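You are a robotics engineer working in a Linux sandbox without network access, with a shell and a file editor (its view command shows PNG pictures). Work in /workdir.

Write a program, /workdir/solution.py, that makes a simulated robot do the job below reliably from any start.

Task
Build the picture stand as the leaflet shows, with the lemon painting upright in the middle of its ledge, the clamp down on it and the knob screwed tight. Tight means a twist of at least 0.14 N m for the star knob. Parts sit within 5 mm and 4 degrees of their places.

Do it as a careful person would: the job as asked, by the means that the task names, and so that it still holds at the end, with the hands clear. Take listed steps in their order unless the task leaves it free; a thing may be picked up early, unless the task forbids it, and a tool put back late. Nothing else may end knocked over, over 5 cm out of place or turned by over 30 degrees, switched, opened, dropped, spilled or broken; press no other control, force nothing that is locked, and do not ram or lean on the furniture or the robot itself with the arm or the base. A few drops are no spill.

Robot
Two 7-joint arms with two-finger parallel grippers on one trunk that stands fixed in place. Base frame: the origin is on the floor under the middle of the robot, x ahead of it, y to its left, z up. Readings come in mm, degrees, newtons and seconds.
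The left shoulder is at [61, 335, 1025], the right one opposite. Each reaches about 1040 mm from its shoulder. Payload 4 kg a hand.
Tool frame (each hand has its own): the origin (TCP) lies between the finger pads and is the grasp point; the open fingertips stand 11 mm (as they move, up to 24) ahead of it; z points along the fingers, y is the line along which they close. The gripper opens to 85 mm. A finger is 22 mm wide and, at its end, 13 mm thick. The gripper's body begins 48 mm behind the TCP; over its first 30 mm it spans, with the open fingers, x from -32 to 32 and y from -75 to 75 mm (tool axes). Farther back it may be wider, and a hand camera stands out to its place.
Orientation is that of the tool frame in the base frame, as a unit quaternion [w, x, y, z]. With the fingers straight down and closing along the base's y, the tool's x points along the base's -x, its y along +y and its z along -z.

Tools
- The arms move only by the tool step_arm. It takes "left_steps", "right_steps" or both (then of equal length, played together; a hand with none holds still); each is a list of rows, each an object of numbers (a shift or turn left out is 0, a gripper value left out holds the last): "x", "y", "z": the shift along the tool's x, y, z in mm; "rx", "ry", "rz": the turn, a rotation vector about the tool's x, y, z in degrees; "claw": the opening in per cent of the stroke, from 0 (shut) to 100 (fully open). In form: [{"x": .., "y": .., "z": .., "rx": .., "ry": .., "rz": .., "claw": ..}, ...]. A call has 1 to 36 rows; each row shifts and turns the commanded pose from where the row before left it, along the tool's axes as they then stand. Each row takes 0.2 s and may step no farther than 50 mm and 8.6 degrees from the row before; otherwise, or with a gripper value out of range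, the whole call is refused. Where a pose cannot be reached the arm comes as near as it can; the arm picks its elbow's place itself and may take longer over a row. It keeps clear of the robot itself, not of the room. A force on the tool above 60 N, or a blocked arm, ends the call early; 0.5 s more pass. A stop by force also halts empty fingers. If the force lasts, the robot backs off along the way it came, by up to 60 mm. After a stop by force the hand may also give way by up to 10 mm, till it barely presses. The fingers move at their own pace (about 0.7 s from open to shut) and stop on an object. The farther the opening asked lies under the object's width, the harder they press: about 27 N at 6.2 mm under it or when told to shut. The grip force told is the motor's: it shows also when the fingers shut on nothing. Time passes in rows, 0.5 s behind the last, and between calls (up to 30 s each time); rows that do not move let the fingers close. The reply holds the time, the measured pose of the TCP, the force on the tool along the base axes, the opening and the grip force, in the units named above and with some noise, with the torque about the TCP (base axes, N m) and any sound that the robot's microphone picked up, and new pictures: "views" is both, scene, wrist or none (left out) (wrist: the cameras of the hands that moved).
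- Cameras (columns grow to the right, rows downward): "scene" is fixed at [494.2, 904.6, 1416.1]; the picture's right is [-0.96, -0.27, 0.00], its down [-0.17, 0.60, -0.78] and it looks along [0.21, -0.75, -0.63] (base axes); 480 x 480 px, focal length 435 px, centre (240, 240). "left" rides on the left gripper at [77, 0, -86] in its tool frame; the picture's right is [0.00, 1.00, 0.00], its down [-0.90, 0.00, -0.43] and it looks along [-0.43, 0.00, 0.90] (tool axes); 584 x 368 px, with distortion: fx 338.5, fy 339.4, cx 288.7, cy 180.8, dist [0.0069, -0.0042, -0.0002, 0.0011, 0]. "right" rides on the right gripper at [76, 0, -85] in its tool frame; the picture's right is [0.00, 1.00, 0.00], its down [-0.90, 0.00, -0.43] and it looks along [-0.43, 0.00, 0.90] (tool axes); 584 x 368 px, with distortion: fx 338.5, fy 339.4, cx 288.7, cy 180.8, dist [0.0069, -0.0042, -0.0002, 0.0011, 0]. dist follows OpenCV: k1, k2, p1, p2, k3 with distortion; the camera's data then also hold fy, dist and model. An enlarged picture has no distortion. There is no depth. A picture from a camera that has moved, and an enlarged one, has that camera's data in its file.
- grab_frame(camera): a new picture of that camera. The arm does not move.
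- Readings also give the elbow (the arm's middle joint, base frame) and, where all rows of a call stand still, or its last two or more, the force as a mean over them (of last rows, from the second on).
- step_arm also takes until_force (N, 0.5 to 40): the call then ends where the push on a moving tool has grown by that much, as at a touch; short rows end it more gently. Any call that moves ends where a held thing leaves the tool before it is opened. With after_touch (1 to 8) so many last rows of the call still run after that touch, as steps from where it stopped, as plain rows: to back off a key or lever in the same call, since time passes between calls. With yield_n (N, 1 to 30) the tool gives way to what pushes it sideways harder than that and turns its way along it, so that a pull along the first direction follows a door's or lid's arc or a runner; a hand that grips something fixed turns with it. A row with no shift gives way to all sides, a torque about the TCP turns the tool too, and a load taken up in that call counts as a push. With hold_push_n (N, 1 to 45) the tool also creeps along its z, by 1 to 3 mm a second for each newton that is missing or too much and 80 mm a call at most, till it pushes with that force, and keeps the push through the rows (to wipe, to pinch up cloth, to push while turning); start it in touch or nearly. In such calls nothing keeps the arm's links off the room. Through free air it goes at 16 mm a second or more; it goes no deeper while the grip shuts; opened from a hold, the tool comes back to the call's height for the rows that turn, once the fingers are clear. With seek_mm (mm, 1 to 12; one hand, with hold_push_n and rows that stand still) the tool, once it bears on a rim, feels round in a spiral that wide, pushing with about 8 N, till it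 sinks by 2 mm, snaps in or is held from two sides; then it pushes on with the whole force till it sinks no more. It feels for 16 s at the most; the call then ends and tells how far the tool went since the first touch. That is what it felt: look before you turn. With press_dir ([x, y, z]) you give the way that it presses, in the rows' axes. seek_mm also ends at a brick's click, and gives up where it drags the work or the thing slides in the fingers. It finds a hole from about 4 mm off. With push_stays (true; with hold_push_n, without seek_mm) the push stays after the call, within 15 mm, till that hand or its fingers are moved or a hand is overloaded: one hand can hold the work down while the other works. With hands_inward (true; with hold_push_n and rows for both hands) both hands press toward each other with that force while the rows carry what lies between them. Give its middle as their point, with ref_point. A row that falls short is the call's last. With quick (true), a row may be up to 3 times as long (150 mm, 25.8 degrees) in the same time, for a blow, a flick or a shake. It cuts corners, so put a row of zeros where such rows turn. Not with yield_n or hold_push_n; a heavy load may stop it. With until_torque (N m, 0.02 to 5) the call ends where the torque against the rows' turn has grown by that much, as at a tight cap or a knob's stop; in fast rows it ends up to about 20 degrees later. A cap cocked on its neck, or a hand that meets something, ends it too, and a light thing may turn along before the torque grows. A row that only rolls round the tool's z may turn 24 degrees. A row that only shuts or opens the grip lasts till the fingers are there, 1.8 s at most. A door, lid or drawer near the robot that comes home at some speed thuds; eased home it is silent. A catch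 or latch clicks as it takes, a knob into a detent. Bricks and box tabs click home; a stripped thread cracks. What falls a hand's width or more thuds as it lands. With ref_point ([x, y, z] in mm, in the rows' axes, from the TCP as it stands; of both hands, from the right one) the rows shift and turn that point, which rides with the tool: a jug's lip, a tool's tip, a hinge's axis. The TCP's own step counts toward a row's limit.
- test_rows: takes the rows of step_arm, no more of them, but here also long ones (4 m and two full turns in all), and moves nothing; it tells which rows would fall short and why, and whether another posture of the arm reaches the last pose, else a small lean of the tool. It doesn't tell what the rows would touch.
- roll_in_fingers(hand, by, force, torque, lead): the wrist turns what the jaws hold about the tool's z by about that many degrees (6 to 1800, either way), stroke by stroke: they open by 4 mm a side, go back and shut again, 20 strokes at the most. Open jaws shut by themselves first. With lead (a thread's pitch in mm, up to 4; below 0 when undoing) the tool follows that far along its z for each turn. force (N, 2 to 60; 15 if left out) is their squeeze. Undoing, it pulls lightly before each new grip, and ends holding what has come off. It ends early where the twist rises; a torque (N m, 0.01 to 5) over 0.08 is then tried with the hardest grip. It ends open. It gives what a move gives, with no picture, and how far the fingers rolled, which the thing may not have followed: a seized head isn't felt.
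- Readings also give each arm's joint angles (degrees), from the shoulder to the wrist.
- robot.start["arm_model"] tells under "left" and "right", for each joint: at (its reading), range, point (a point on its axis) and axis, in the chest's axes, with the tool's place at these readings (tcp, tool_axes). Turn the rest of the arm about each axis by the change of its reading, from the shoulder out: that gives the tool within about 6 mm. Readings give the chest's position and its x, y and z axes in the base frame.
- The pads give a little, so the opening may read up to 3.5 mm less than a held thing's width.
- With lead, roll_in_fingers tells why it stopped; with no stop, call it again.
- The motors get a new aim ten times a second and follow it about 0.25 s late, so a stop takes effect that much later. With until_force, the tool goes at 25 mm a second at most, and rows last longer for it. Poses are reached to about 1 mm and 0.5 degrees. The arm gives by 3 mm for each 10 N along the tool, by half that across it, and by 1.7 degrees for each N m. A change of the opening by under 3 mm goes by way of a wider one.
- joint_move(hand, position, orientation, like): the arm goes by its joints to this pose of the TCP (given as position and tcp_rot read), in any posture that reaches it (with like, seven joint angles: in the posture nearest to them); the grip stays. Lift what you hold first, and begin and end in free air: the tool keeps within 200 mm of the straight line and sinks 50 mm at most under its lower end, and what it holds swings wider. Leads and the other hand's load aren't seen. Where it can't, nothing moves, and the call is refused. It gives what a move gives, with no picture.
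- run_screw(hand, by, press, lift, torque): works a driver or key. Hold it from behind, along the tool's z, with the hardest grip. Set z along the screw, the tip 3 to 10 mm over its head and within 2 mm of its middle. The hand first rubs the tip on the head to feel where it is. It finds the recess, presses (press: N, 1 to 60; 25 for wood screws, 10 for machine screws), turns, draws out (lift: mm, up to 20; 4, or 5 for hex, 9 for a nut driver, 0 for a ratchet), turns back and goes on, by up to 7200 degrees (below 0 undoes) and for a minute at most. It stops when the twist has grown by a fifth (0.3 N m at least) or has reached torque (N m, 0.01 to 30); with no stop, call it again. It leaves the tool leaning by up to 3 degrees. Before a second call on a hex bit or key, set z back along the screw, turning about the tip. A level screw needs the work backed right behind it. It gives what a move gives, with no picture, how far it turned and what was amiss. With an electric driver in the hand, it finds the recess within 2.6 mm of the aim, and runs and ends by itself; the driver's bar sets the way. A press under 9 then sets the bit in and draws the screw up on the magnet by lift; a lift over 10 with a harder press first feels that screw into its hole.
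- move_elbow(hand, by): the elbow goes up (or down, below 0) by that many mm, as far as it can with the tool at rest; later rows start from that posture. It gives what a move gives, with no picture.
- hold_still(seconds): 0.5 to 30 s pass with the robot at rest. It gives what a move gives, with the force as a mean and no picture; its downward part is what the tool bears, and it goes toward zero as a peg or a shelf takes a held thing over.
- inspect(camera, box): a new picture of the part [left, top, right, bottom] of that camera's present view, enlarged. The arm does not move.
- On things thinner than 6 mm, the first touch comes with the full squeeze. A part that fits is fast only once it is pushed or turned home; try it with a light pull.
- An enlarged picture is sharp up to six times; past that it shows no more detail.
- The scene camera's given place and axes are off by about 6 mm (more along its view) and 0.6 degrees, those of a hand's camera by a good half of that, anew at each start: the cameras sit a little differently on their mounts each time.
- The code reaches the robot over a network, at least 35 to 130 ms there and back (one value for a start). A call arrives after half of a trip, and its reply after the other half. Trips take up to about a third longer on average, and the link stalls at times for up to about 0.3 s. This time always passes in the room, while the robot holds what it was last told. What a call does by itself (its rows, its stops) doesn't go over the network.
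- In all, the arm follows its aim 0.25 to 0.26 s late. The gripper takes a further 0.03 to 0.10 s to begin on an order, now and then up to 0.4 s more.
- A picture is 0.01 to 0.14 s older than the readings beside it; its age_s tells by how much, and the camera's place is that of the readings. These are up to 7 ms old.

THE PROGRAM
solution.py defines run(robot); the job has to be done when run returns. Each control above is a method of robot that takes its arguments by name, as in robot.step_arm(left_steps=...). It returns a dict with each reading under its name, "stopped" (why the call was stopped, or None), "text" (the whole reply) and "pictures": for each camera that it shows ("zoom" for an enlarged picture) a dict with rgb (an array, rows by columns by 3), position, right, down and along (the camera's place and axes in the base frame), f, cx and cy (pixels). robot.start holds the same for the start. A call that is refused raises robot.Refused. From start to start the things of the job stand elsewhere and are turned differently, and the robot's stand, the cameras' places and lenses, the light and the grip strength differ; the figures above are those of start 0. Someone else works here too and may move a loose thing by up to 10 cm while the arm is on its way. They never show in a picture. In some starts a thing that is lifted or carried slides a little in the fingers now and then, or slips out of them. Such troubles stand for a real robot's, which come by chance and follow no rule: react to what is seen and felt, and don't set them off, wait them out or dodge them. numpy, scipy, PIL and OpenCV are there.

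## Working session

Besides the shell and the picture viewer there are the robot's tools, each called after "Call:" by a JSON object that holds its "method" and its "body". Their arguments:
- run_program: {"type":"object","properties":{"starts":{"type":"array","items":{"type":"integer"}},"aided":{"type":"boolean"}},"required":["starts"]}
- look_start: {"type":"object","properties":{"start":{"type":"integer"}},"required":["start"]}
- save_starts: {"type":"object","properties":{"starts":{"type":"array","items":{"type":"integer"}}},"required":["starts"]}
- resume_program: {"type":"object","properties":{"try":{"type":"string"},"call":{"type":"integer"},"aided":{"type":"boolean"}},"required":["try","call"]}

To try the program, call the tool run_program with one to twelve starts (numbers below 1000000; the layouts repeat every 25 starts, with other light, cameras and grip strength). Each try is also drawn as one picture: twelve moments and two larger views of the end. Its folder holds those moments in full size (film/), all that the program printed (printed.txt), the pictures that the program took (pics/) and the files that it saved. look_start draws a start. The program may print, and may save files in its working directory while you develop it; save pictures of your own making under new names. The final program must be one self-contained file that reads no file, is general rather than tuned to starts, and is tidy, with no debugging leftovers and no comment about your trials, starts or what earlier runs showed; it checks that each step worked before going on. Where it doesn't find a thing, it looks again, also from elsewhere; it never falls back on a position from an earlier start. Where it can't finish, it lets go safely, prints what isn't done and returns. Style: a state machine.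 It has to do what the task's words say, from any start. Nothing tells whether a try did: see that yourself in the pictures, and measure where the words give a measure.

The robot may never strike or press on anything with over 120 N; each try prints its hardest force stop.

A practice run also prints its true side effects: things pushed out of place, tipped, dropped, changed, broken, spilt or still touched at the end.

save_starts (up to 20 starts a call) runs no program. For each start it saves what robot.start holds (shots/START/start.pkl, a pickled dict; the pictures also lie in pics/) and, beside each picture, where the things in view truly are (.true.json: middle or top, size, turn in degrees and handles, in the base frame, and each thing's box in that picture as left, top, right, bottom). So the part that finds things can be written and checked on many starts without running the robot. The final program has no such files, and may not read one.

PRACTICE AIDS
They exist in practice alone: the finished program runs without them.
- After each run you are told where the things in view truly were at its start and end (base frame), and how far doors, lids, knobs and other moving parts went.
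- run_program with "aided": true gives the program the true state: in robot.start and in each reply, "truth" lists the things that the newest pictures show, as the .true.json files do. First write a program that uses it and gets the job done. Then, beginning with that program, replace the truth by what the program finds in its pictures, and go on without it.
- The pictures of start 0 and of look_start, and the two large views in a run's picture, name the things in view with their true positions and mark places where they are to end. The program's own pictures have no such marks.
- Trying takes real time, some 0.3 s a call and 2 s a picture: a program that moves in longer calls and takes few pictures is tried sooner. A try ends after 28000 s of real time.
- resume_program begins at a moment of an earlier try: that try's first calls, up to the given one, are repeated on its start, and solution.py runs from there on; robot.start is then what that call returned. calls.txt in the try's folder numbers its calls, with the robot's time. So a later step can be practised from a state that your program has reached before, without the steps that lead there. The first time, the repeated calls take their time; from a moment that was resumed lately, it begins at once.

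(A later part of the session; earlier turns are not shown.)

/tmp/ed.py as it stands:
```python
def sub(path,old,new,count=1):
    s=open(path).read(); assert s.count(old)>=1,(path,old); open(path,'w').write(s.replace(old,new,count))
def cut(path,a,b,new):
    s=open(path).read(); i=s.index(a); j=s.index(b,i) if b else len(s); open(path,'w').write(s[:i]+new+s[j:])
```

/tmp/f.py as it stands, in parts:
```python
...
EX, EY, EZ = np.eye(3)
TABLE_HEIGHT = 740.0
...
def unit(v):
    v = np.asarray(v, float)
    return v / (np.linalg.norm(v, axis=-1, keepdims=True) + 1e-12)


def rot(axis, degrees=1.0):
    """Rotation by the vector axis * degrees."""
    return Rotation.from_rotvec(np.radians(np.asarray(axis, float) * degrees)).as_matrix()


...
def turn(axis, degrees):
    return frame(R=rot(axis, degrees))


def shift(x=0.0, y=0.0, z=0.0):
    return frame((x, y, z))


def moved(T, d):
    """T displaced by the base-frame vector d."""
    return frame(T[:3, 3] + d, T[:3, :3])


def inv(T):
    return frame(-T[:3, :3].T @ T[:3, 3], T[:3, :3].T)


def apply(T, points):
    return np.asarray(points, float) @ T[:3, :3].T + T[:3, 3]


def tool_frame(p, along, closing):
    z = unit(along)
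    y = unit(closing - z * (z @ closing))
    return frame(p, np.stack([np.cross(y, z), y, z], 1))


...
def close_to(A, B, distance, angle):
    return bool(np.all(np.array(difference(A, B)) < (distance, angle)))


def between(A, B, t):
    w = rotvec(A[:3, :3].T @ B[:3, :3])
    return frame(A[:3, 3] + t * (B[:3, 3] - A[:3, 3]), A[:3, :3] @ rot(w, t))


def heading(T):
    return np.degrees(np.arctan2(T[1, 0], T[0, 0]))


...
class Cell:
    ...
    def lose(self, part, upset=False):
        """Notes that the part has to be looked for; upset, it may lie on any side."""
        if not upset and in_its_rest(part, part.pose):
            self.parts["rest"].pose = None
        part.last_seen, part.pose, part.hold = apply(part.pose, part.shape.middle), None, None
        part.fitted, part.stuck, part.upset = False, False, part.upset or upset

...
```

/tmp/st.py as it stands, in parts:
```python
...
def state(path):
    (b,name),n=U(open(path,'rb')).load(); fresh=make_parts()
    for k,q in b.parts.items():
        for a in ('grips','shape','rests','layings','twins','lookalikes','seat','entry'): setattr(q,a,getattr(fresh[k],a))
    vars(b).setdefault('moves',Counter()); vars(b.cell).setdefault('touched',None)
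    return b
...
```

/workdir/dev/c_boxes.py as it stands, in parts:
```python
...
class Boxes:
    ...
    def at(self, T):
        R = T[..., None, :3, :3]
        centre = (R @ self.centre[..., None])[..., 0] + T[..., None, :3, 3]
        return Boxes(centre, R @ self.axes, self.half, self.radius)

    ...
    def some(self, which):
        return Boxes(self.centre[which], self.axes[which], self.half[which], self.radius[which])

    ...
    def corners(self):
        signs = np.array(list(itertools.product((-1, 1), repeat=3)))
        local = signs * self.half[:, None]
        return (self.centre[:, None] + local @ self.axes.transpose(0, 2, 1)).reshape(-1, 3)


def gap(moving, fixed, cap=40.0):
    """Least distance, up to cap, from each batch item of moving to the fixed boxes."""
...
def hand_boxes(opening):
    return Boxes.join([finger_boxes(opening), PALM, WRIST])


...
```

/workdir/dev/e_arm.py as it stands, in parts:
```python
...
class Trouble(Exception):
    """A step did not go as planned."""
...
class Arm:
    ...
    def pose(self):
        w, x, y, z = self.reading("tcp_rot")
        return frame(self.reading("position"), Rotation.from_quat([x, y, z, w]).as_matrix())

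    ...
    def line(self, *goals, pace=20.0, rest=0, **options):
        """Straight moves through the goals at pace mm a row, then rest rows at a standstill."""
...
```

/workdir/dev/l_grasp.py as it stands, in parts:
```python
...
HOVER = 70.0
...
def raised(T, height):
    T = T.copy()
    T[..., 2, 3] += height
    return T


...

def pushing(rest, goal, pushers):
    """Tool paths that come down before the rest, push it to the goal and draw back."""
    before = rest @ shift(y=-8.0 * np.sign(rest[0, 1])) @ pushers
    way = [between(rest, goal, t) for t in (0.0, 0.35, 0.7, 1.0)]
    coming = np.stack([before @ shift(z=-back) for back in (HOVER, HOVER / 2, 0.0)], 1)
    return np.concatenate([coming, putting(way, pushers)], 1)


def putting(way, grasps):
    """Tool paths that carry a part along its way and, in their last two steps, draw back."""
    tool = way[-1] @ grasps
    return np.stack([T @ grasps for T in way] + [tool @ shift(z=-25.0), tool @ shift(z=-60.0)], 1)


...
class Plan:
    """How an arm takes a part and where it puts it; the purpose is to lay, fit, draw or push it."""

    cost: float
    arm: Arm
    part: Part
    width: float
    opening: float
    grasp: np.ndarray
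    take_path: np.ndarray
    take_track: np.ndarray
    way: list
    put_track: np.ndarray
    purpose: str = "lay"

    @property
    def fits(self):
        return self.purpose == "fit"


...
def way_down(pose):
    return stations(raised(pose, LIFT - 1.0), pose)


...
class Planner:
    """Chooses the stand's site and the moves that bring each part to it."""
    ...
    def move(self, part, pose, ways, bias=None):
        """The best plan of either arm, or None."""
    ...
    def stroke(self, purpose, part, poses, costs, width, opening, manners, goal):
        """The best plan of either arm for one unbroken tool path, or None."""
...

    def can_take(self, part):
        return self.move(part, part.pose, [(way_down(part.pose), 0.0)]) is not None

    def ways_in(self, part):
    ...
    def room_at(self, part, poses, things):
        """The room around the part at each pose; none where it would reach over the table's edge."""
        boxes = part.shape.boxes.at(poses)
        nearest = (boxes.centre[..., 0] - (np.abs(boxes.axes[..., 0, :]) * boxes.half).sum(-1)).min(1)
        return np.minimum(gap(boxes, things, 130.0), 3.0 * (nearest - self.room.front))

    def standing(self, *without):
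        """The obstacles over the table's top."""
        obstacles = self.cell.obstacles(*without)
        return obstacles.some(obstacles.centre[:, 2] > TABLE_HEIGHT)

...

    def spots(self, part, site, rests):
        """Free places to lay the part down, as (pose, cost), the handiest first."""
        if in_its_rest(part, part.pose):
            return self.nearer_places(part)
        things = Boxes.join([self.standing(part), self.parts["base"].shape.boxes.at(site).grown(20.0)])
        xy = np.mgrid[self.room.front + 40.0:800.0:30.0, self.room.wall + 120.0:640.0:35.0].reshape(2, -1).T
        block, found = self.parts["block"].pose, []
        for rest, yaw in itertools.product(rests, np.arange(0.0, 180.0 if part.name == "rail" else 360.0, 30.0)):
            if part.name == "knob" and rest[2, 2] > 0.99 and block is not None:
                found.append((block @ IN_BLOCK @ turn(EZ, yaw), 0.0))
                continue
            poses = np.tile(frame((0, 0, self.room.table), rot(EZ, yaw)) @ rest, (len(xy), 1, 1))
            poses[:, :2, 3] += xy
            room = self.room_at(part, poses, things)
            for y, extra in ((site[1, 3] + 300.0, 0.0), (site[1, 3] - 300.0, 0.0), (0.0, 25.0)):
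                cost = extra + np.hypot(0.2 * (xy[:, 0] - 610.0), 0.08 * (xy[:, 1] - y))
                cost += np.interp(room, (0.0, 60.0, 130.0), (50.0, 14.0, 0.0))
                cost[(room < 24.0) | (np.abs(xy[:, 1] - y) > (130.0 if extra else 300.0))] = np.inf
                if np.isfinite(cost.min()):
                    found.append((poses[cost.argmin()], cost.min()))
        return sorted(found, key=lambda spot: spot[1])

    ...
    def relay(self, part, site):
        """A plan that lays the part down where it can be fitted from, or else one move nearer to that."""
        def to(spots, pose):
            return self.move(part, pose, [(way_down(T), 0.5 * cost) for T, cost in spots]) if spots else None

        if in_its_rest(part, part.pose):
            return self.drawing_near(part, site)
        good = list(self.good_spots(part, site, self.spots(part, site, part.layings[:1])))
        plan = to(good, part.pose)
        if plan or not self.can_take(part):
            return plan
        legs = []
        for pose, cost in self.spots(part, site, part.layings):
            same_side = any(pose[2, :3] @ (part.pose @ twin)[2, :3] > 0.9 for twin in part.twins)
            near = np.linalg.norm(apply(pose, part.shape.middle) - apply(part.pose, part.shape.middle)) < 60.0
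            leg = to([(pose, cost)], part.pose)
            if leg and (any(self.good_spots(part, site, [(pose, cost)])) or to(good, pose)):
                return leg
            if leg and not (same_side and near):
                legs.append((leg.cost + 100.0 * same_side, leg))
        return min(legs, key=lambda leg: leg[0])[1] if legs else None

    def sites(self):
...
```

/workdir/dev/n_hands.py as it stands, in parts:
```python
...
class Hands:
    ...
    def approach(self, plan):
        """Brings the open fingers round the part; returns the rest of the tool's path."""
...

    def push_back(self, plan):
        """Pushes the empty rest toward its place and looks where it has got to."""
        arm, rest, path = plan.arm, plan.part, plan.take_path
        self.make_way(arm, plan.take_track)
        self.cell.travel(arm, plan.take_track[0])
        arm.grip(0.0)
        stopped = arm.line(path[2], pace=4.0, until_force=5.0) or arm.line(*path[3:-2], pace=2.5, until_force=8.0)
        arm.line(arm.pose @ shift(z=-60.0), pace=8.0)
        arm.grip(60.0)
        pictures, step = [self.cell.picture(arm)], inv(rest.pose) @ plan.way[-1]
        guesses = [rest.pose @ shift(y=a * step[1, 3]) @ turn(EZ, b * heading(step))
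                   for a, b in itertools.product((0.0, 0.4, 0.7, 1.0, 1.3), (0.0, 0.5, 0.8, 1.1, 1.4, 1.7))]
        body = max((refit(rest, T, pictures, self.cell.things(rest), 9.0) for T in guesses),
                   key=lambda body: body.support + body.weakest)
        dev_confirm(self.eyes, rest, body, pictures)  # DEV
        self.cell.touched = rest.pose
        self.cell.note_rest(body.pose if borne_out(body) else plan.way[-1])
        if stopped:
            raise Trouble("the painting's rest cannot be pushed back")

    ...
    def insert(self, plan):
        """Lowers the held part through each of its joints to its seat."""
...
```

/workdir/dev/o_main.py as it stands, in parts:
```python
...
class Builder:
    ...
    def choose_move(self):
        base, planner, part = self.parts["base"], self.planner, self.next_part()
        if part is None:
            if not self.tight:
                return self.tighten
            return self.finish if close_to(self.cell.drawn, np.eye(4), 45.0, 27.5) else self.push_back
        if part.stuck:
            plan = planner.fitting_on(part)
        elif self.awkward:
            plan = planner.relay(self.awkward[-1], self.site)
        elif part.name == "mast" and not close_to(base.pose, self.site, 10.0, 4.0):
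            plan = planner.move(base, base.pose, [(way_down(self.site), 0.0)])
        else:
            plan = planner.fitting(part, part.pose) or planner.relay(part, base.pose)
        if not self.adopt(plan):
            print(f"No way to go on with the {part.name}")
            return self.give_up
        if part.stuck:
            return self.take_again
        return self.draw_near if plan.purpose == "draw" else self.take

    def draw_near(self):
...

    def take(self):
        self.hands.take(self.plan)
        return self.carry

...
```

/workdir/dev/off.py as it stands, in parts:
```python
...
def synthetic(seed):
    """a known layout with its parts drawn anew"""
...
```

```bash
cd /workdir; cat dev/k_cell.py dev/m_eyes.py
```

```text
# ---------------------------------------------------------- the work place

SURVEY = {"right": (((730, -110), 20, 76, 90), ((680, -400), -40, 66, 140), ((720, -310), -5, 72, 180),
                    ((730, -40), 30, 70, 200), ((730, -300), 0, 76, 270)),
          "left": (((700, 470), 5, 76, 90), ((690, 520), 15, 72, 165), ((720, 260), -10, 72, 180),
                   ((720, 60), -35, 70, 210), ((730, 200), -10, 76, 270))}
RESTING_PLACES = ((400, 300, 1090), (340, 270, 1150), (420, 330, 1300), (380, 520, 1150))


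def swept(arm, track, opening=85.0):
    """Boxes of the arm at the postures of a track."""
    tools, points = arm.kin.forward(track[np.unique(np.linspace(0, len(track) - 1, 4).astype(int))])
    limbs = limb_boxes(arm.kin, points)
    return Boxes.join([limbs.item(i) for i in range(len(tools))] + [hand_boxes(opening).at(T) for T in tools])


def views(target, distance, azimuth, elevation, rolls):
    """Tool poses whose camera looks at the target, a little above the fingers in its picture."""
    z, x = rot(EZ, azimuth) @ rot(EY, elevation) @ EX, rot(EZ, azimuth) @ EY
    camera = frame(np.asarray(target) - distance * z, np.stack([x, np.cross(z, x), z], 1))
    return np.array([camera @ turn(EZ, roll) @ turn(EX, -5.0) @ inv(CAMERA_MOUNT) for roll in rolls])


class Room:
    """The table and what bounds it; cautious until it has been seen."""

    def __init__(self):
        self.table, self.front, self.wall = TABLE_HEIGHT, 440.0, -450.0
        self.leaflet, self.leaflet_half = shift(900.0, 300.0), 400.0
        self.clutter = 200.0

    def place_leaflet(self, foot):
        """From points on the near outline of its white sheet, most of which lie on its foot."""
        fits = []
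        for angle in np.arange(-30.0, 30.5, 1.0):
            local = foot @ rot(EZ, angle)[:2, :2]
            near = np.percentile(local[:, 0], 8)
            fits.append(((np.abs(local[:, 0] - near) < 6.0).sum(), angle, near))
        count, angle, near = max(fits)
        if count > 50:
            local = foot @ rot(EZ, angle)[:2, :2]
            along = local[local[:, 0] < near + 15.0, 1]
            self.leaflet = turn(EZ, angle) @ shift(near - 5.0, (along.min() + along.max()) / 2)
            self.leaflet_half = max(np.ptp(along) / 2 + 15.0, 450.0 - np.ptp(along) / 2)

    def boxes(self):
        top, half = self.table, self.leaflet_half
        leaflet = Boxes.of([(x, 300, -half, half, top, top + z) for x, z in ((0, 70), (25, 150), (55, 285))])
        return Boxes.join([leaflet.at(self.leaflet),
                           Boxes.of([(self.front, 1400, -900, 1600, top - 60, top + self.clutter),
                                     (-600, 1400, self.wall - 200, self.wall, 0, 2600),
                                     (self.front, 1400, self.wall + 1260, 1600, top, top + 70)])])


class Cell:
    """The robot among the things: free moves and pictures.

    Drawn is how far the robot has moved the painting's rest from its place, and touched is where the rest
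    stood before a move that is not yet counted in that.
    """

    def __init__(self, robot):
        self.rig = Rig(robot)
        self.arms = list(self.rig.arms.values())
        self.room = Room()
        self.parts = make_parts()
        self.drawn, self.touched = np.eye(4), None
        self.rng = np.random.default_rng(0)

    def things(self, *without):
        """Boxes of the parts that stand or lie at known places."""
        return Boxes.join(part.boxes() for part in self.parts.values()
                          if part.pose is not None and part.hold is None and part not in without)

    def lose(self, part, upset=False):
        """Notes that the part has to be looked for; upset, it may lie on any side."""
        if not upset and in_its_rest(part, part.pose):
            self.parts["rest"].pose = None
        part.last_seen, part.pose, part.hold = apply(part.pose, part.shape.middle), None, None
        part.fitted, part.stuck, part.upset = False, False, part.upset or upset

    def note_rest(self, pose):
        if self.touched is not None:
            self.drawn, self.touched = self.drawn @ inv(self.touched) @ pose, None
        self.parts["rest"].pose = pose

    def obstacles(self, *without):
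        return Boxes.join([self.room.boxes(), self.things(*without)])

    def space(self, arm):
        load = arm.load.shape.boxes.at(arm.load.hold) if arm.load else None
        return Space(arm.kin, self.obstacles(), Boxes.join([TRUNK, self.rig.other(arm).boxes()]), arm.opening, load)

    def risk(self, a, b):
        """How bad it would be for a part to fall between the places a and b; 1 at the least."""
        (x, y, z), room = np.moveaxis((a + b) / 2, -1, 0), self.room
        inside = np.minimum(np.minimum(x - room.front, 900.0 - x), np.minimum(y - room.wall, 720.0 - y))
        risk = 1.0 + (z - room.table) / 150.0 + np.maximum(110.0 - inside, 0.0) / 15.0
        for part in (self.parts["base"], self.parts["painting"]):
            if part.pose is not None and part.hold is None:
                risk += np.maximum(170.0 - np.hypot(x - part.pose[0, 3], y - part.pose[1, 3]), 0.0) / 40.0
        return risk

    def way_to(self, arm, q, straight=True):
        """Joint waypoints to the posture q, or None; a load stays low and over the table if it can."""
        space, start, path = self.space(arm), arm.joints, None
        if arm.load and np.abs(q - start).max() > 15.0:
            path = space.carrying(start, q, apply(arm.load.hold, arm.load.shape.middle), self.risk, self.rng)
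        for space.brink in ([self.room.front] if arm.load else []) + [-np.inf]:
            path = path or space.route(start, q, self.rng, straight)
        return path and [leg for a, b in zip([start] + path, path) for leg in space.legs(a, b)]

    def reach(self, arm, q):
        """Moves through free air to the posture q; tells whether there was a way."""
        for attempt in range(5):
            way = self.way_to(arm, q, attempt < 2)
            if way is None:
                return False
            if all(arm.swing(leg) for leg in way):
                return True
        return False

    def travel(self, arm, q):
        """Reaches the posture q, with the other arm parked first if need be."""
        if not self.reach(arm, q):
            self.park(self.rig.other(arm), swept(arm, np.linspace(arm.joints, q, 4)))
            if not self.reach(arm, q):
                raise Trouble(f"no free way for the {arm.name} arm")

    def go_to_any(self, arm, poses, costs=0.0, keep_clear=None):
        """Travels to the best of the poses; tells whether one could be reached."""
        space, costs = self.space(arm), np.broadcast_to(costs, len(poses))
        if keep_clear is not None:
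            space.robot = Boxes.join([space.robot, keep_clear])
        near = np.flatnonzero(space.within_reach(poses))
        near, failed = near[np.argsort(costs[near])], []
        for some in np.split(near, np.arange(150, len(near), 150)):
            index, q, swivel, _ = space.postures(poses[some], 8.0)
            cost = (costs[some][index] + 0.25 * np.abs(swivel)
                    + 0.4 * np.linalg.norm((q - arm.joints) * JOINT_COST, axis=1))
            for batch in np.split(q[np.argsort(cost)], np.arange(300, len(q), 300)):
                for goal in batch[space.clearance(batch) >= 25.0] if len(batch) else ():
                    if all(np.abs(goal - other).max() > 40.0 for other in failed):
                        if self.reach(arm, goal):
                            return True
                        failed.append(goal)
                    if len(failed) == 2:
                        return False
        return False

    def picture(self, arm, points=None):
        """A picture of the arm's camera, enlarged about the points if some are given."""
        arm.steady()
        robot, box = self.rig.robot, None
        if points is not None:
            c = apply(inv(arm.pose @ arm.mount), points)
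            pixels = LENS[1:] + LENS[0] * c[:, :2] / np.maximum(c[:, 2:], 20.0)
            low, high = np.maximum(pixels.min(0), 0), np.minimum(pixels.max(0), PICTURE_SIZE)
            share = max(((high - low) / PICTURE_SIZE).max(), 1 / 6)
            if share < 0.85:
                corner = np.clip((low + high - share * PICTURE_SIZE) / 2, 0, (1 - share) * PICTURE_SIZE)
                box = np.r_[corner, corner + share * PICTURE_SIZE].tolist()
        if box is None:
            data = robot.grab_frame(camera=arm.name)["pictures"][arm.name]
        else:
            data = robot.inspect(camera=arm.name, box=box)["pictures"]["zoom"]
        fingers = finger_boxes(arm.opening).at(arm.pose).grown(2.0)
        return Picture(data, arm, arm.pose[:3, 3], Boxes.join([fingers, self.rig.other(arm).boxes(False)]))

    def park(self, arm, keep_clear=None):
        """Takes the arm back from the table's middle, unless it holds a part."""
        side = 1.0 if arm.name == "left" else -1.0
        poses = np.array([tool_frame((x, side * y, z), rot(EY, -lean) @ -EZ, rot(EZ, roll) @ EY)
                          for x, y, z in RESTING_PLACES for lean in (0, 25, 60) for roll in range(0, 360, 45)])
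        costs = np.repeat(25.0 * np.arange(len(RESTING_PLACES)), 24)
        return not arm.load and (self.go_to_any(arm, poses, costs, keep_clear) or self.go_to_any(arm, poses, costs))

    def survey(self, arm, variety=0.0):
        """Pictures of the arm's side of the table from several places; variety scatters them."""
        pictures = []
        for (x, y), azimuth, elevation, roll in SURVEY[arm.name]:
            x, y, azimuth = (x, y, azimuth) + variety * self.rng.uniform(-1.0, 1.0, 3) * (80.0, 60.0, 30.0)
            turns = np.array([0, 20, -20, 40, -40])
            poses = np.concatenate([views((x, y, self.room.table), distance, azimuth, elevation, roll + turns)
                                    for distance in (460.0, 520.0)])
            if self.go_to_any(arm, poses, np.r_[np.abs(turns), np.abs(turns) + 15]):
                pictures.append(self.picture(arm))
        return pictures


# ------------------------------------------------------ watching the work

FOUND = 0.38
FINDING_ORDER = ("base", "painting", "ledge", "mast", "rail", "right post", "left post", "clamp", "knob", "block")
UNSURE = (3.0, 3.0, 5.0, 2.0, 2.0, 2.0)

# How a fitted part settles in its play: the pivot's height, the shift back, the lean and the spread of all that.
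SETTLING = {"mast": (14.0, 0.0, -1.05, (0.2, 0.1, 0.4, 0.3, 0.3, 0.4)),
            "right post": (14.0, 0.0, -0.95, (0.2, 0.1, 0.4, 0.15, 0.2, 0.4)),
            "left post": (14.0, 0.0, -0.95, (0.2, 0.1, 0.4, 0.15, 0.2, 0.4)),
            "ledge": (0.0, 0.2, 0.0, (0.4, 0.3, 0.2, 0.3, 0.15, 0.6)),
            "rail": (0.0, 2.5, -0.4, (0.8, 0.5, 0.4, 0.4, 0.2, 0.3)),
            "painting": (0.0, -0.5, -1.8, (1.5, 1.0, 0.3, 0.5, 0.15, 0.6)),
            "clamp": (0.0, 3.2, -1.2, (1.2, 0.8, 0.6, 0.3, 0.3, 0.4))}


def in_fingers(part, tool):
    """The freedom of a held part: it slides and turns between the pads, and hardly otherwise."""
    about_x, _, about_z = 0.3 * telling(part.shape, part.hold)
    return Freedom(tool, (4.0, 0.12, 4.0, about_x, 4.0, about_z))


def settled(part, base):
    """The likely pose of a part in the stand, and its freedom there."""
    height, back, lean, spread = SETTLING[part.name]
    pivot = base @ BEAM @ part.seat @ shift(0.0, back, height) @ turn(EX, lean)
    return pivot @ shift(z=-height), Freedom(pivot, spread)


def unsettled(part, pose):
    """The pose and the freedom of a part that is only thought to be at that pose."""
    return pose, Freedom(pose, np.r_[np.ones(3), telling(part.shape) ** 0.75] * UNSURE)


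def borne_out(body):
    return body.seen > 25.0 and body.support > 0.42 and body.weakest > 0.2


class Eyes:
    """Finds the parts and measures where they are."""

    def __init__(self, cell):
        self.cell, self.parts, self.room = cell, cell.parts, cell.room

    def free_arms(self):
        return [arm for arm in self.cell.arms if not arm.load]

    def survey(self, variety=0.0):
        pictures = []
        for arm in self.free_arms()[::-1]:
            self.cell.park(self.cell.rig.other(arm))
            pictures += self.cell.survey(arm, variety)
        return pictures

    def learn_room(self, pictures):
        self.room.table = calibrate(self.cell.arms, pictures)
        for arm in self.cell.arms:
            arm.table_colour = table_colour([p for p in pictures if p.arm is arm], self.room.table)
        survey_room(self.room, pictures)

    def missing(self):
        return [self.parts[name] for name in FINDING_ORDER if self.parts[name].pose is None]

    def find(self, pictures, centre=None):
        """Looks in the pictures for the missing parts, on the whole table or round the centre."""
        low, high = np.array([self.room.front - 10.0, self.room.wall]), np.array([1100.0, self.room.wall + 1260.0])
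        if centre is not None:
            centre = np.clip(centre[:2], low, high)
            low, high = np.maximum(low, centre - 260.0), np.minimum(high, centre + 260.0)
        grid, overheads = Grid(low[0], high[0], low[1], high[1], 2.5), {}
        adrift = self.stand() if self.parts["base"].pose is None else []
        hiders = self.cell.things(*adrift)
        for part in self.missing():
            if part.material not in overheads:
                overheads[part.material] = Overhead(pictures, grid, part.material, hiders)
            overhead, things = overheads[part.material], self.cell.things(*adrift)
            if part.upset and centre is not None:
                quality, pose = locate_upset(part, pictures, overhead, things, self.room.table)
            else:
                rests = part.rests if part.upset else part.rests[:1]
                quality, pose = locate(part, pictures, overhead, rests, things, self.room.table)
            if quality > FOUND:
                dev_found(self, part, pose, pictures)  # DEV
                self.place(part, pose)

    def place(self, part, pose):
        """Notes where a part was found, and so where the things that go with it are."""
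        part.pose = pose
        if in_its_rest(part, pose) and self.parts["rest"].pose is None:
            self.cell.note_rest(rest_under(pose))
        knob, block = self.parts["knob"], self.parts["block"]
        if part in (knob, block) and knob.pose is not None and over_the_block(knob, knob.pose, block):
            knob.pose = block.pose @ IN_BLOCK @ turn(EZ, heading(inv(block.pose) @ knob.pose))
        if part.name == "base":
            for member in self.stand()[1:]:
                member.pose = pose @ BEAM @ member.seat

    def find_on_stand(self, part, pictures):
        """Looks along the part's way to its seat for it; notes it as fitted or as stuck on the way."""
        self.measure(pictures)
        seat, things, bodies = settled(part, self.parts["base"].pose)[0], self.cell.things(part), []
        for height in np.arange(0.0, part.entry - 2.0, 9.0):
            body = Body(part.shape, *unsettled(part, seat @ shift(z=height)))
            fit_bodies([body], pictures, things, 6.0)
            bodies.append(body)
        body = max(bodies, key=lambda body: body.support + body.weakest)
        dev_confirm(self, part, body, pictures)  # DEV
        if borne_out(body) and body.support + body.weakest > 0.85:
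            part.pose, part.fitted = body.pose, self.in_place(part, body.pose)
            part.stuck = not part.fitted

    def in_place(self, part, pose):
        """Whether a part at that pose sits where it belongs in the stand."""
        off = inv(self.parts["base"].pose @ BEAM @ part.seat) @ pose
        return off[2, 3] < 3.0 and close_to(off, np.eye(4), 6.5, 4.0)

    def look_at_stand(self):
        """Pictures of the whole stand from two sides."""
        beam, pictures = self.parts["base"].pose @ BEAM, []
        points = apply(beam, list(itertools.product((-110.0, 110.0), (-45.0,), (10.0, 130.0, 250.0))))
        for arm in self.free_arms():
            side = rot(EZ, -35.0 if arm.name == "left" else 35.0) @ beam[:3, 1]
            if self.watch(arm, points, lambda direction: 1.0 - direction @ side):
                pictures.append(self.cell.picture(arm))
        return pictures

    def look_about(self, centre):
        """Pictures of a place on the table from above and from two sides."""
        arm = min(self.free_arms(), key=lambda arm: np.linalg.norm(arm.kin.shoulder - centre))
        self.cell.park(self.cell.rig.other(arm))
        target, pictures = np.r_[centre[:2], self.room.table], []
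        for azimuth, elevation in ((0.0, 80.0), (50.0, 62.0), (-50.0, 62.0)):
            offsets = list(itertools.product((0.0, 70.0, 140.0), (0.0, -20.0, 20.0), (0.0, -10.0, -20.0, -30.0)))
            poses = [views(target, 400.0 + d, azimuth + a, elevation + e, np.arange(0.0, 360.0, 45.0))
                     for d, a, e in offsets]
            costs = np.repeat(np.abs(offsets) @ (0.3, 1.0, 2.0), 8)
            if self.cell.go_to_any(arm, np.concatenate(poses), costs):
                pictures.append(self.cell.picture(arm))
        return pictures

    def confirm(self, part, pictures, enough=25.0):
        """Refits a part that lies on the table; false if enough of it should show but it isn't there."""
        body = refit(part, part.pose, pictures, self.cell.things(part))
        dev_confirm(self, part, body, pictures)  # DEV
        if borne_out(body):
            part.pose = body.pose
        return borne_out(body) or body.seen < enough

    def review(self, pictures):
        """Notes which of the loose parts in view are no longer at their places."""
        for part in self.parts.values():
            loose = part.pose is not None and part.hold is None and not (part.fitted or part.stuck)
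            if loose and part.name in FINDING_ORDER and not self.confirm(part, pictures, 4.0 * part.shape.size):
                self.cell.lose(part)

    def stand(self):
        return [self.parts["base"]] + [self.parts[name] for name in ORDER if self.parts[name].fitted]

    def measure(self, pictures, arm=None, fresh=(), holder=None):
        """Refits the stand, or else a holder, and what the arm holds; fresh parts were just let go.

        Returns each part's body.
        """
        base, *members = group = [holder] if holder else self.stand()
        slide = on_table(base.shape, base.pose)
        bodies = {base: Body(base.shape, base.pose, slide)}
        for part in members:
            known = part.name in SETTLING and part not in fresh
            pose, play = settled(part, base.pose) if known else unsettled(part, part.pose)
            bodies[part] = Body(part.shape, pose, slide, play)
        if arm:
            tool = next((p.tool for p in pictures if p.arm is arm), arm.pose)
            bodies[arm.load] = Body(arm.load.shape, tool @ self.rough_hold(arm, tool, pictures),
                                    in_fingers(arm.load, tool))
        fit_bodies(list(bodies.values()), pictures, self.cell.things(*bodies), 5.0)
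        dev_measure(self, bodies, pictures, arm)  # DEV
        if sum(bodies[part].seen * (bodies[part].support - 0.35) for part in group) < 20.0:
            raise Moved(base)
        for part in group:
            part.pose = bodies[part].pose
        if arm:
            if not borne_out(bodies[arm.load]):
                raise BadHold(f"cannot make out how the {arm.load.name} sits in the fingers")
            arm.load.hold = inv(tool) @ bodies[arm.load].pose
        return bodies

    def rough_hold(self, arm, tool, pictures):
        """How the held part sits in the fingers, even if it has slid far."""
        part, things, best = arm.load, self.cell.things(), None
        slides = sorted(itertools.product((0.0, -10.0, 10.0), (0.0, -10.0, 10.0), (0, -7, 7, -14, 14, -24, 24)),
                        key=np.linalg.norm)
        for x, z, angle in slides:
            body = Body(part.shape, tool @ shift(x, 0.0, z) @ turn(EY, angle) @ part.hold, in_fingers(part, tool))
            fit_bodies([body], pictures, things, 8.0)
            if best is None or body.support + body.weakest > best.support + best.weakest + 0.05:
                best = body
            if borne_out(best) and best.support + best.weakest > 1.1:
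                break
        return inv(tool) @ best.pose

    def watch(self, arm, points, skew, keep_clear=None):
        """Takes the arm's camera to where it sees the points; skew tells from 0 to 1 how bad a line of sight is."""
        middle = (points.min(0) + points.max(0)) / 2
        size = np.linalg.norm(points - middle, axis=1).max()
        hiders = Boxes.join([self.cell.things()] + ([] if keep_clear is None else [keep_clear]))
        up = (self.parts["base"].pose @ BEAM)[:3, 2]
        rolls, poses, costs = np.arange(0.0, 360.0, 45.0), [], []
        for azimuth, elevation in itertools.product(np.arange(-180.0, 180.0, 15.0), (10.0, 25.0, 40.0, 55.0, 70.0)):
            direction = rot(EZ, azimuth) @ rot(EY, elevation) @ EX
            covered = hidden(middle - 330.0 * direction, points - 4.0 * direction, hiders, 1.0).mean()
            cost = 200.0 * covered + 130.0 * skew(direction) + 120.0 * max(0.0, 0.45 + direction @ up)
            for distance in (260.0, 340.0, 430.0):
                poses.append(views(middle, distance, azimuth, elevation, rolls))
                costs.append(np.full(len(rolls), cost + 0.1 * distance + 300.0 * max(0.0, size / distance - 0.45)))
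        return self.cell.go_to_any(arm, np.concatenate(poses), np.concatenate(costs), keep_clear)
```

```bash
cd /workdir; cat dev/a_geom.py dev/e_arm.py dev/y_dev.py
```

```text
import itertools
from collections import Counter
from contextlib import contextmanager
from dataclasses import dataclass
from functools import partial

import cv2
import numpy as np
from scipy import ndimage
from scipy.spatial import ConvexHull
from scipy.spatial.transform import Rotation

HANDS = ("left", "right")
EX, EY, EZ = np.eye(3)
TABLE_HEIGHT = 740.0


# ---------------------------------------------------------------- geometry

def unit(v):
    v = np.asarray(v, float)
    return v / (np.linalg.norm(v, axis=-1, keepdims=True) + 1e-12)


def rot(axis, degrees=1.0):
    """Rotation by the vector axis * degrees."""
    return Rotation.from_rotvec(np.radians(np.asarray(axis, float) * degrees)).as_matrix()


def rotvec(R):
    return np.degrees(Rotation.from_matrix(R).as_rotvec())


def frame(p=(0, 0, 0), R=None):
    T = np.eye(4)
    T[:3, 3] = p
    if R is not None:
        T[:3, :3] = R
    return T


def turn(axis, degrees):
    return frame(R=rot(axis, degrees))


def shift(x=0.0, y=0.0, z=0.0):
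    return frame((x, y, z))


def moved(T, d):
    """T displaced by the base-frame vector d."""
    return frame(T[:3, 3] + d, T[:3, :3])


def inv(T):
    return frame(-T[:3, :3].T @ T[:3, 3], T[:3, :3].T)


def apply(T, points):
    return np.asarray(points, float) @ T[:3, :3].T + T[:3, 3]


def tool_frame(p, along, closing):
    z = unit(along)
    y = unit(closing - z * (z @ closing))
    return frame(p, np.stack([np.cross(y, z), y, z], 1))


def difference(A, B):
    """Distance in mm and angle in degrees between two poses."""
    return (np.linalg.norm(A[:3, 3] - B[:3, 3]),
            np.linalg.norm(rotvec(A[:3, :3].T @ B[:3, :3])))


def close_to(A, B, distance, angle):
    return bool(np.all(np.array(difference(A, B)) < (distance, angle)))


def between(A, B, t):
    w = rotvec(A[:3, :3].T @ B[:3, :3])
    return frame(A[:3, 3] + t * (B[:3, 3] - A[:3, 3]), A[:3, :3] @ rot(w, t))


def heading(T):
    return np.degrees(np.arctan2(T[1, 0], T[0, 0]))


def wrap(degrees):
    return (degrees + 180.0) % 360.0 - 180.0


# --------------------------------------------------------------- the robot

CAMERA_MOUNT = frame((76.8, 0.0, -85.3), np.array([[0.0, -0.9026, -0.4305],
                                                   [1.0, 0.0, 0.0],
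                                                   [0.0, -0.4305, 0.9026]]) / (1.0, 1.0000086, 1.0000086))
LENS = np.array([338.5, 289.0, 181.0])
PICTURE_SIZE = np.array([584.0, 368.0])


class Trouble(Exception):
    """A step did not go as planned."""


class Refusal(Trouble):
    """The robot refused a call."""


class Moved(Trouble):
    """The thing that the work is done on has to be found anew."""

    def __init__(self, part):
        super().__init__(part)
        self.part = part

    def __str__(self):
        return f"the {self.part.name} is not where it was"


class BadHold(Trouble):
    """The part has to be taken anew."""


class Arm:
    """One arm: its readings, its commanded pose and its camera."""

    def __init__(self, rig, name):
        self.rig, self.name = rig, name
        start = rig.robot.start
        self.kin = Kinematics(start["arm_model"][name], np.array(start["chest position"]))
        self.mount = CAMERA_MOUNT.copy()
        self.table_colour = None
        self.aim = self.pose
        self.load = None
        self.way_out = []
        self.moving = False

    def reading(self, key):
        return self.rig.readings[f"{self.name}_{key}"]

    @property
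    def pose(self):
        w, x, y, z = self.reading("tcp_rot")
        return frame(self.reading("position"), Rotation.from_quat([x, y, z, w]).as_matrix())

    @property
    def joints(self):
        return np.array(self.reading("joint angles"), float)

    @property
    def roll(self):
        """The last joint's angle, counted the way that drives a screw in."""
        return self.joints[6] * self.kin.sign[6] * self.kin.tool[2, 2]

    @property
    def opening(self):
        return float(self.reading("finger_gap"))

    @property
    def force(self):
        return np.array(self.reading("ft_force"), float)

    def boxes(self, with_load=True):
        groups = [limb_boxes(self.kin, self.kin.forward(self.joints)[1]).item(0),
                  hand_boxes(self.opening).at(self.pose)]
        if self.load and with_load:
            groups.append(self.load.shape.boxes.at(self.pose @ self.load.hold))
        return Boxes.join(groups)

    def step(self, rows, **options):
        """Plays rows; returns why they were cut short, or None."""
        stopped = self.rig.call("step_arm", **{f"{self.name}_steps": rows}, **options)
        self.moving = bool(stopped) or any(set(row) - {"claw"} for row in rows[-2:])
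        for row in rows:
            v = [row.get(k, 0.0) for k in ("x", "y", "z", "rx", "ry", "rz")]
            self.aim = self.aim @ frame(v[:3], rot(v[3:]))
        if stopped:
            self.aim = self.pose
        elif "hold_push_n" in options:
            self.take_up(self.aim[:3, :3] @ options.get("press_dir", EZ))
        return stopped

    def take_up(self, direction):
        """Counts further moves, along that direction, from where the tool has got to."""
        self.aim = moved(self.aim, direction * (direction @ (self.pose - self.aim)[:3, 3]))

    def rows_to(self, goals, pace):
        rows, last = [], self.aim
        for goal in goals:
            distance, angle = difference(last, goal)
            n = int(max(1, np.ceil(distance / pace), np.ceil(angle / min(6.0, 1.0 + pace / 3.0))))
            poses = [between(last, goal, k / n) for k in range(n + 1)]
            for a, b in zip(poses, poses[1:]):
                d = inv(a) @ b
                values = np.r_[d[:3, 3], rotvec(d[:3, :3])]
                rows.append(dict(zip(("x", "y", "z", "rx", "ry", "rz"), map(float, values))))
            last = goal
        return rows

    def line(self, *goals, pace=20.0, rest=0, **options):
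        """Straight moves through the goals at pace mm a row, then rest rows at a standstill."""
        rows = self.rows_to(goals, pace) + [{}] * rest
        for i in range(0, len(rows), 36):
            stopped = self.step(rows[i:i + 36], **options)
            if stopped:
                return stopped
        return None

    def settle(self, goal):
        """Moves to the goal in free air, and makes up for a sag that exceeds the joints' coarseness."""
        for _ in range(3):
            if self.line(goal, rest=2):
                raise Trouble(f"the {self.name} hand met something")
            if close_to(self.pose, goal, 1.6, 0.6):
                break
            self.aim = between(self.aim, self.pose, 0.7)

    def wait(self, seconds=0.5):
        self.rig.call("hold_still", seconds=seconds)

    def steady(self):
        if self.moving:
            self.wait(0.8)
            self.moving = False

    def grip(self, opening):
        self.step([{"claw": float(np.clip(opening / 0.85, 0.0, 100.0))}])

    def swing(self, q, halvings=3):
        """Goes by the joints to the posture q, in shorter legs if refused; tells whether it got there."""
        T = self.kin.forward(q)[0][0]
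        x, y, z, w = Rotation.from_matrix(T[:3, :3]).as_quat()
        try:
            stopped = self.rig.call("joint_move", hand=self.name, position=T[:3, 3].tolist(),
                                    orientation=[w, x, y, z], like=q.tolist())
        except Refusal:
            return halvings > 0 and all(self.swing(leg, halvings - 1) for leg in ((self.joints + q) / 2, q))
        self.aim, self.moving = self.pose if stopped else T, True
        if stopped:
            raise Trouble(f"the {self.name} arm was stopped on its way: {stopped}")
        points = self.kin.forward(np.array([self.joints, q]))[1]
        return np.linalg.norm(points[0] - points[1], axis=1).max() < 90.0 and np.abs(self.joints - q).max() < 90.0


class Rig:
    """The robot and its latest readings."""

    def __init__(self, robot):
        self.robot = robot
        self.readings = dict(robot.start)
        self.arms = {name: Arm(self, name) for name in HANDS}

    def call(self, method, **arguments):
        try:
            reply = getattr(self.robot, method)(**arguments)
        except self.robot.Refused as refusal:
            raise Refusal(f"{method} was refused: {refusal}") from None
        self.readings.update(reply)
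        return reply["stopped"]

    def other(self, arm):
        return self.arms["left" if arm.name == "right" else "right"]




import pickle,time,os,copyreg
np.set_printoptions(precision=2,suppress=True,linewidth=190)
class Logged:
    """dev: counts calls and logs them"""
    def __init__(s,robot,n=0): s.r=robot; s.start=robot.start; s.Refused=robot.Refused; s.n=n; s.last=None; s.verbose=False; s.n0=n; s.t0=time.time()
    def __getattr__(s,m):
        def f(**k):
            if s.n>s.n0+1100 or time.time()-s.t0>3900: raise SystemExit('dev limit')
            try: out=getattr(s.r,m)(**k); s.n+=1
            except s.Refused as e: print(f'   [{s.n} {m}] REFUSED',e); raise
            if 't' in out: s.last=out
            if out.get('stopped') and 'as much as was asked' not in out['stopped']: print(f'   [{s.n} {m}] STOP',out['stopped'])
            for key in out:
                if 'sound' in key or 'heard' in key: print(f'   [{s.n}]',key,out[key])
            if s.verbose: print(out['text'])
            return out
        return f
StandMoved=Trouble
def as_module():
    import sys,types
    m=types.ModuleType(__name__); m.__dict__.update(globals()); sys.modules[__name__]=m
def dump(obj,rig,name):
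    as_module()
    r=rig.robot; rig.robot=None; pics=rig.readings.pop('pictures',None)
    pickle.dump((obj,r.n),open(f'{name}_{r.n}.pkl','wb')); rig.robot=r
def draw(pic,items,name):
    im=np.ascontiguousarray(cv2.resize(pic.rgb,None,fx=2,fy=2,interpolation=cv2.INTER_CUBIC))
    for shape,T,hid in items:
        pts=visible_edges(shape,T,pic,Boxes.join([pic.blockers,hid]))[0]
        for u,v in pic.project(apply(T,pts))[0]: cv2.circle(im,(int((u*2+.5)*4),int((v*2+.5)*4)),5,(0,255,0),-1,cv2.LINE_AA,2)
    cv2.imwrite(name+'.jpg',im[...,::-1])
def v6(T): return np.r_[T[:3,3],rotvec(T[:3,:3])]
DRAW=True
def dev_state(b,state):
    r=b.cell.rig.robot; p=b.plan
    print(f'[{r.n}] t={b.cell.rig.readings["t"]:.0f} cpu={time.process_time():.0f} {state.__name__}',*( [p.part.name,p.arm.name,f'cost {p.cost:.0f} w {p.width:.0f} grasp',p.grasp[:3,3].round(),p.grasp[:3,2].round(1),'fits' if p.fits else p.way[-1][:2,3].round()] if state.__name__ in('take','draw_near') else []),flush=True)
    grips={n:q.grips for n,q in b.parts.items()}
    for q in b.parts.values(): q.grips=None
    dump((b,state.__name__),b.cell.rig,'s_'+state.__name__)
    for n,q in b.parts.items(): q.grips=grips[n]
def dev_measure(e,bodies,pictures,arm):
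    base=list(bodies)[0]; beam=bodies[base].pose@BEAM; n=e.cell.rig.robot.n
    out=[f'base {bodies[base].support:.2f} {(v6(inv(base.pose)@bodies[base].pose)[[0,1,5]]).round(1)}']
    for p,b in bodies.items():
        if p is base: continue
        if arm and p is arm.load: out.append(f'HELD {p.name} {b.seen:.0f} {b.support:.2f} {b.weakest:.2f} d{v6(inv(arm.pose)@b.pose@inv(p.hold)).round(1)} at{v6(inv(beam@p.seat)@b.pose).round(1)}')
        elif p is list(bodies)[-1-bool(arm)] or b.seen>25 and b.support<0.4: out.append(f'{p.name} {b.seen:.0f} {b.support:.2f} {b.weakest:.2f} {v6(inv(beam@p.seat)@b.pose).round(1)}')
    print(f'    [{n}]','; '.join(out).replace('  ',' '))
    if DRAW:
        for i,pic in enumerate(pictures):
            draw(pic,[(b.shape,b.pose,Boxes.join([c.shape.boxes.at(c.pose) for c in bodies.values() if c is not b])) for b in bodies.values()],f'm{n}_{i}')
def dev_confirm(e,part,body,pictures):
    n=e.cell.rig.robot.n
    if body.seen: print(f"    [{n}] confirm", part.name, round(body.seen), round(body.support, 2), round(body.weakest, 2), v6(inv(part.pose) @ body.pose).round(1) if part.pose is not None else v6(body.pose))
    if DRAW and not borne_out(body) and body.seen>25:
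        for i,pic in enumerate(pictures): draw(pic,[(part.shape,body.pose,e.cell.things(part))],f'c{n}_{part.name.replace(" ","")}_{i}')
def dev_trouble(t):
    if not isinstance(t,Trouble):
        import traceback; print(traceback.format_exc())
def dev_found(e,part,pose,pictures):
    n=e.cell.rig.robot.n
    if part.last_seen is not None or part.upset:
        print(f'    [{n}] found',part.name,apply(pose,part.shape.middle).round(),'up',pose[2,:3].round(2))
        if DRAW:
            for i,pic in enumerate(pictures[:3]): draw(pic,[(part.shape,pose,e.cell.things(part))],f'f{n}_{part.name.replace(" ","")}_{i}')
def load_state(path,robot=None):
    as_module()
    (b,name),n=pickle.load(open(path,'rb'))
    fresh=make_parts()
    for k,q in b.parts.items():
        for a in ('grips','shape','rests','layings','twins','lookalikes','seat','entry'): setattr(q,a,getattr(fresh[k],a))
    for q in b.parts.values(): vars(q).setdefault('stuck',False)
    vars(b).setdefault('tight',False); vars(b).setdefault('moves',Counter()); vars(b.cell).setdefault('touched',None)
    if robot: b.cell.rig.robot=Logged(robot,n)
    return b,name
def run(robot):
    global PATIENCE
    PATIENCE=int(open('/workdir/dev/PATIENCE').read())
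    if robot.start['t']>0:
        b,name=load_state(open('/workdir/dev/RESUME').read().strip(),robot); b.troubles=[t for t in b.troubles[-1:] if name=='recover']; b.cell.rig.readings.update(robot.start)
    else: b,name=Builder(Logged(robot)),'survey'
    if os.path.exists('/workdir/dev/SCENE.py'):
        g=dict(globals(),b=b,name=name); exec(open('/workdir/dev/SCENE.py').read(),g); return
    b.work(getattr(b,name))
```

```bash
cd /workdir; cp -r dev /tmp/dev_026; cat /tmp/ed.py; cat > /tmp/e1.py <<'EOF'
exec(open('/tmp/ed.py').read())
L='/workdir/dev/l_grasp.py'; N='/workdir/dev/n_hands.py'; O='/workdir/dev/o_main.py'
cut(L,'def pushing(rest, goal, pushers):','def putting(',
'''def pushing(pose, goal, pushers):
    """Tool paths that come down behind a part, push it to the goal and draw back."""
    before = moved(pose, 8.0 * unit((pose - goal)[:3, 3])) @ pushers
    way = [between(pose, goal, t) for t in (0.0, 0.35, 0.7, 1.0)]
    coming = np.stack([before @ shift(z=-back) for back in (HOVER, HOVER / 2, 0.0)], 1)
    return np.concatenate([coming, putting(way, pushers)], 1)


def hooks(part, away, opening):
    """Tool poses, in the part's frame, whose fingertips reach slantwise over its far edge and touch it."""
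    boxes, hand, across, poses = part.boxes(), hand_boxes(opening), np.cross(away, EZ), []
    is_tip = np.isin(np.arange(len(hand.half)), (0, 3))
    tops = np.unique(boxes.corners()[:, 2].reshape(-1, 8).max(1).round())
    for slant, top, side in itertools.product((15.0, 30.0, 45.0, 55.0), tops, (1.0, -1.0)):
        T = tool_frame((apply(part.pose, part.shape.middle) + 200.0 * away) * (1, 1, 0),
                       rot(across, slant) @ -EZ, side * across)
        poses.append(raised(T, max(top - 12.0, TABLE_HEIGHT + 4.5) - hand.some(is_tip).at(T).corners()[:, 2].min()))
    poses = np.array(poses)
    for _ in range(15):
        poses[:, :3, 3] -= gap(hand.at(poses), boxes)[:, None] * away
    good = (gap(hand.some(is_tip).at(poses), boxes) < 0.5) & (gap(hand.some(~is_tip).at(poses), boxes) > 3.0)
    return inv(part.pose) @ poses[good]


''')
sub(L,'the purpose is to lay, fit, draw or push it.','the purpose is to lay, fit, draw, rake or push it.')
sub(L,'''    def can_take(self, part):
        return self.move(part, part.pose, [(way_down(part.pose), 0.0)]) is not None
''','''    def lifting(self, part, pose):
        return self.move(part, pose, [(way_down(pose), 0.0)])

    def can_take(self, part):
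        return self.lifting(part, part.pose) is not None
''')
sub(L,'''    def spots(self, part, site, rests):''','''    def raking(self, part):
        """A plan that draws the part nearer with the fingertips, which also turns it square to them, or None."""
        middle, things, found = shift(*apply(part.pose, part.shape.middle)), self.standing(part), []
        x, y, _ = min(part.pose[:3, :3].T, key=lambda axis: abs(axis[2]))
        for azimuth, distance in itertools.product(np.arange(-60.0, 61.0, 15.0), (50.0, 90.0, 130.0)):
            away, skew = rot(EZ, azimuth) @ EX, (azimuth - np.degrees(np.arctan2(y, x)) + 45.0) % 90.0 - 45.0
            square = middle @ turn(EZ, skew) @ inv(middle) @ part.pose
            way = np.array([moved(T, -t * distance * away) for t in (0.25, 0.5, 0.75, 1.0) for T in (part.pose, square)])
            room = self.room_at(part, way, things).min()
            opening = np.clip(np.ptp(part.shape.boxes.at(square).corners() @ np.cross(away, EZ)) - 50.0, 0.0, 70.0)
            pushers = hooks(part, away, opening)
            plan = room > 8.0 and len(pushers) and self.stroke(
                "rake", part, pushers, np.zeros(len(pushers)), opening, opening,
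                [(partial(pushing, part.pose, way[-2]), 0.0)], way[-1])
            if plan:
                lift = self.lifting(part, way[-1])
                plan.cost += 2.0 * lift.cost if lift else 500.0 - distance * away[0]
                found.append((plan.cost + 0.5 * abs(skew) + max(0.0, 30.0 - room), plan))
        return min(found, key=lambda entry: entry[0])[1] if found else None

    def spots(self, part, site, rests):''')
sub(L,'''        if plan or not self.can_take(part):
            return plan
''','''        if plan or not self.can_take(part):
            return plan or self.raking(part)
''')
sub(L,'''        return min(legs, key=lambda leg: leg[0])[1] if legs else None
''','''        return min(legs, key=lambda leg: leg[0])[1] if legs else self.raking(part)

    def setting_base(self, site):
        """A plan that takes the base to the site, or nearer to the robot if it can't."""
        base = self.parts["base"]
        return self.move(base, base.pose, [(way_down(site), 0.0)]) or self.raking(base)
''')
sub(N,'''    def push_back(self, plan):''','''    def rake(self, plan):
        """Draws the part nearer with the fingertips; it then has to be found anew."""
        arm, part = plan.arm, plan.part
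        path = self.approach(plan)
        stopped = arm.line(*path[:-2], pace=3.0, until_force=10.0)
        part.pose = moved(part.pose, (arm.pose - path[0])[:3, 3])
        self.cell.lose(part, upset=part.name != "base")
        clear = moved(arm.pose, 5.0 * unit((path[0] - path[-3])[:3, 3]))
        arm.way_out = [clear @ shift(z=-60.0)]
        if arm.line(clear, *arm.way_out, pace=4.0, until_force=8.0) or stopped:
            raise Trouble(f"the {part.name} does not slide freely")
        arm.way_out = []

    def push_back(self, plan):''')
sub(O,'''            plan = planner.relay(self.awkward[-1], self.site)
        elif part.name == "mast" and not close_to(base.pose, self.site, 10.0, 4.0):
            plan = planner.move(base, base.pose, [(way_down(self.site), 0.0)])
''','''            plan = planner.relay(self.awkward[-1], self.site)
            if plan is None:
                self.awkward.pop()
                return self.choose_move
        elif part.name == "mast" and not close_to(base.pose, self.site, 10.0, 4.0):
            if planner.room_at(base, self.site[None], planner.standing(base))[0] < 3.0:
                self.site = None
                raise Trouble("the place for the stand is not free")
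            plan = planner.setting_base(self.site)
''')
sub(O,'''        return self.draw_near if plan.purpose == "draw" else self.take
''','''        return {"draw": self.draw_near, "rake": self.rake}.get(plan.purpose, self.take)
''')
sub(O,'''    def take(self):''','''    def rake(self):
        self.hands.rake(self.plan)
        return self.search

    def take(self):''')
EOF
python3 /tmp/e1.py; sed -i "s/if state.__name__ in('take','draw_near')/if state.__name__ in('take','draw_near','rake')/" dev/y_dev.py
cat > /tmp/t27.py <<'EOF'
import sys,glob; sys.path.insert(0,'/tmp')
from st import *
b=state('/workdir/runs/026_start27/s_choose_move_428.pkl'); p=b.parts['clamp']
t=time.time(); q=b.planner.relay(p,b.parts['base'].pose); print(time.time()-t)
def show(q):
    if q is None: print(None); return
    print(q.purpose,q.arm.name,q.cost,q.opening,q.take_path[:,:3,3].round(),q.take_path[0,:3,2],q.way[-1][:3,3],heading(q.way[-1]),heading(q.part.pose))
show(q)
c=synthetic(115); pl=Planner(c); p=c.parts['rail']; print(p.pose[:3,3],heading(p.pose)); t=time.time(); q=pl.raking(p); print(time.time()-t); show(q)
EOF
export OPENBLAS_NUM_THREADS=1; python3 /tmp/t27.py 2>&1 | tail -30
```

```text
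def sub(path,old,new,count=1):
    s=open(path).read(); assert s.count(old)>=1,(path,old); open(path,'w').write(s.replace(old,new,count))
def cut(path,a,b,new):
    s=open(path).read(); i=s.index(a); j=s.index(b,i) if b else len(s); open(path,'w').write(s[:i]+new+s[j:])
31.418648958206177
rake right 31.39817355716658 2.234369844700268e-08 [[ 853. -125.  861.]
 [ 878. -125.  836.]
 [ 903. -125.  812.]
 [ 895. -125.  812.]
 [ 877. -125.  812.]
 [ 860. -125.  812.]
 [ 845. -125.  812.]
 [ 827. -125.  829.]
 [ 802. -125.  854.]] [ 0.71  0.   -0.71] [ 829.7  -125.22  756.4 ] -90.0 -107.12626276641222
[779.64 618.93 740.  ] -83.99449911585482
1.124237060546875
rake left 32.16227492048152 70.0 [[796. 609. 815.]
 [818. 597. 790.]
 [839. 585. 765.]
 [832. 589. 765.]
 [805. 604. 765.]
 [778. 620. 765.]
 [754. 634. 765.]
 [739. 642. 783.]
 [717. 655. 808.]] [ 0.61 -0.35 -0.71] [701.7  663.93 740.  ] -119.99999999999999 -83.99449911585482
```

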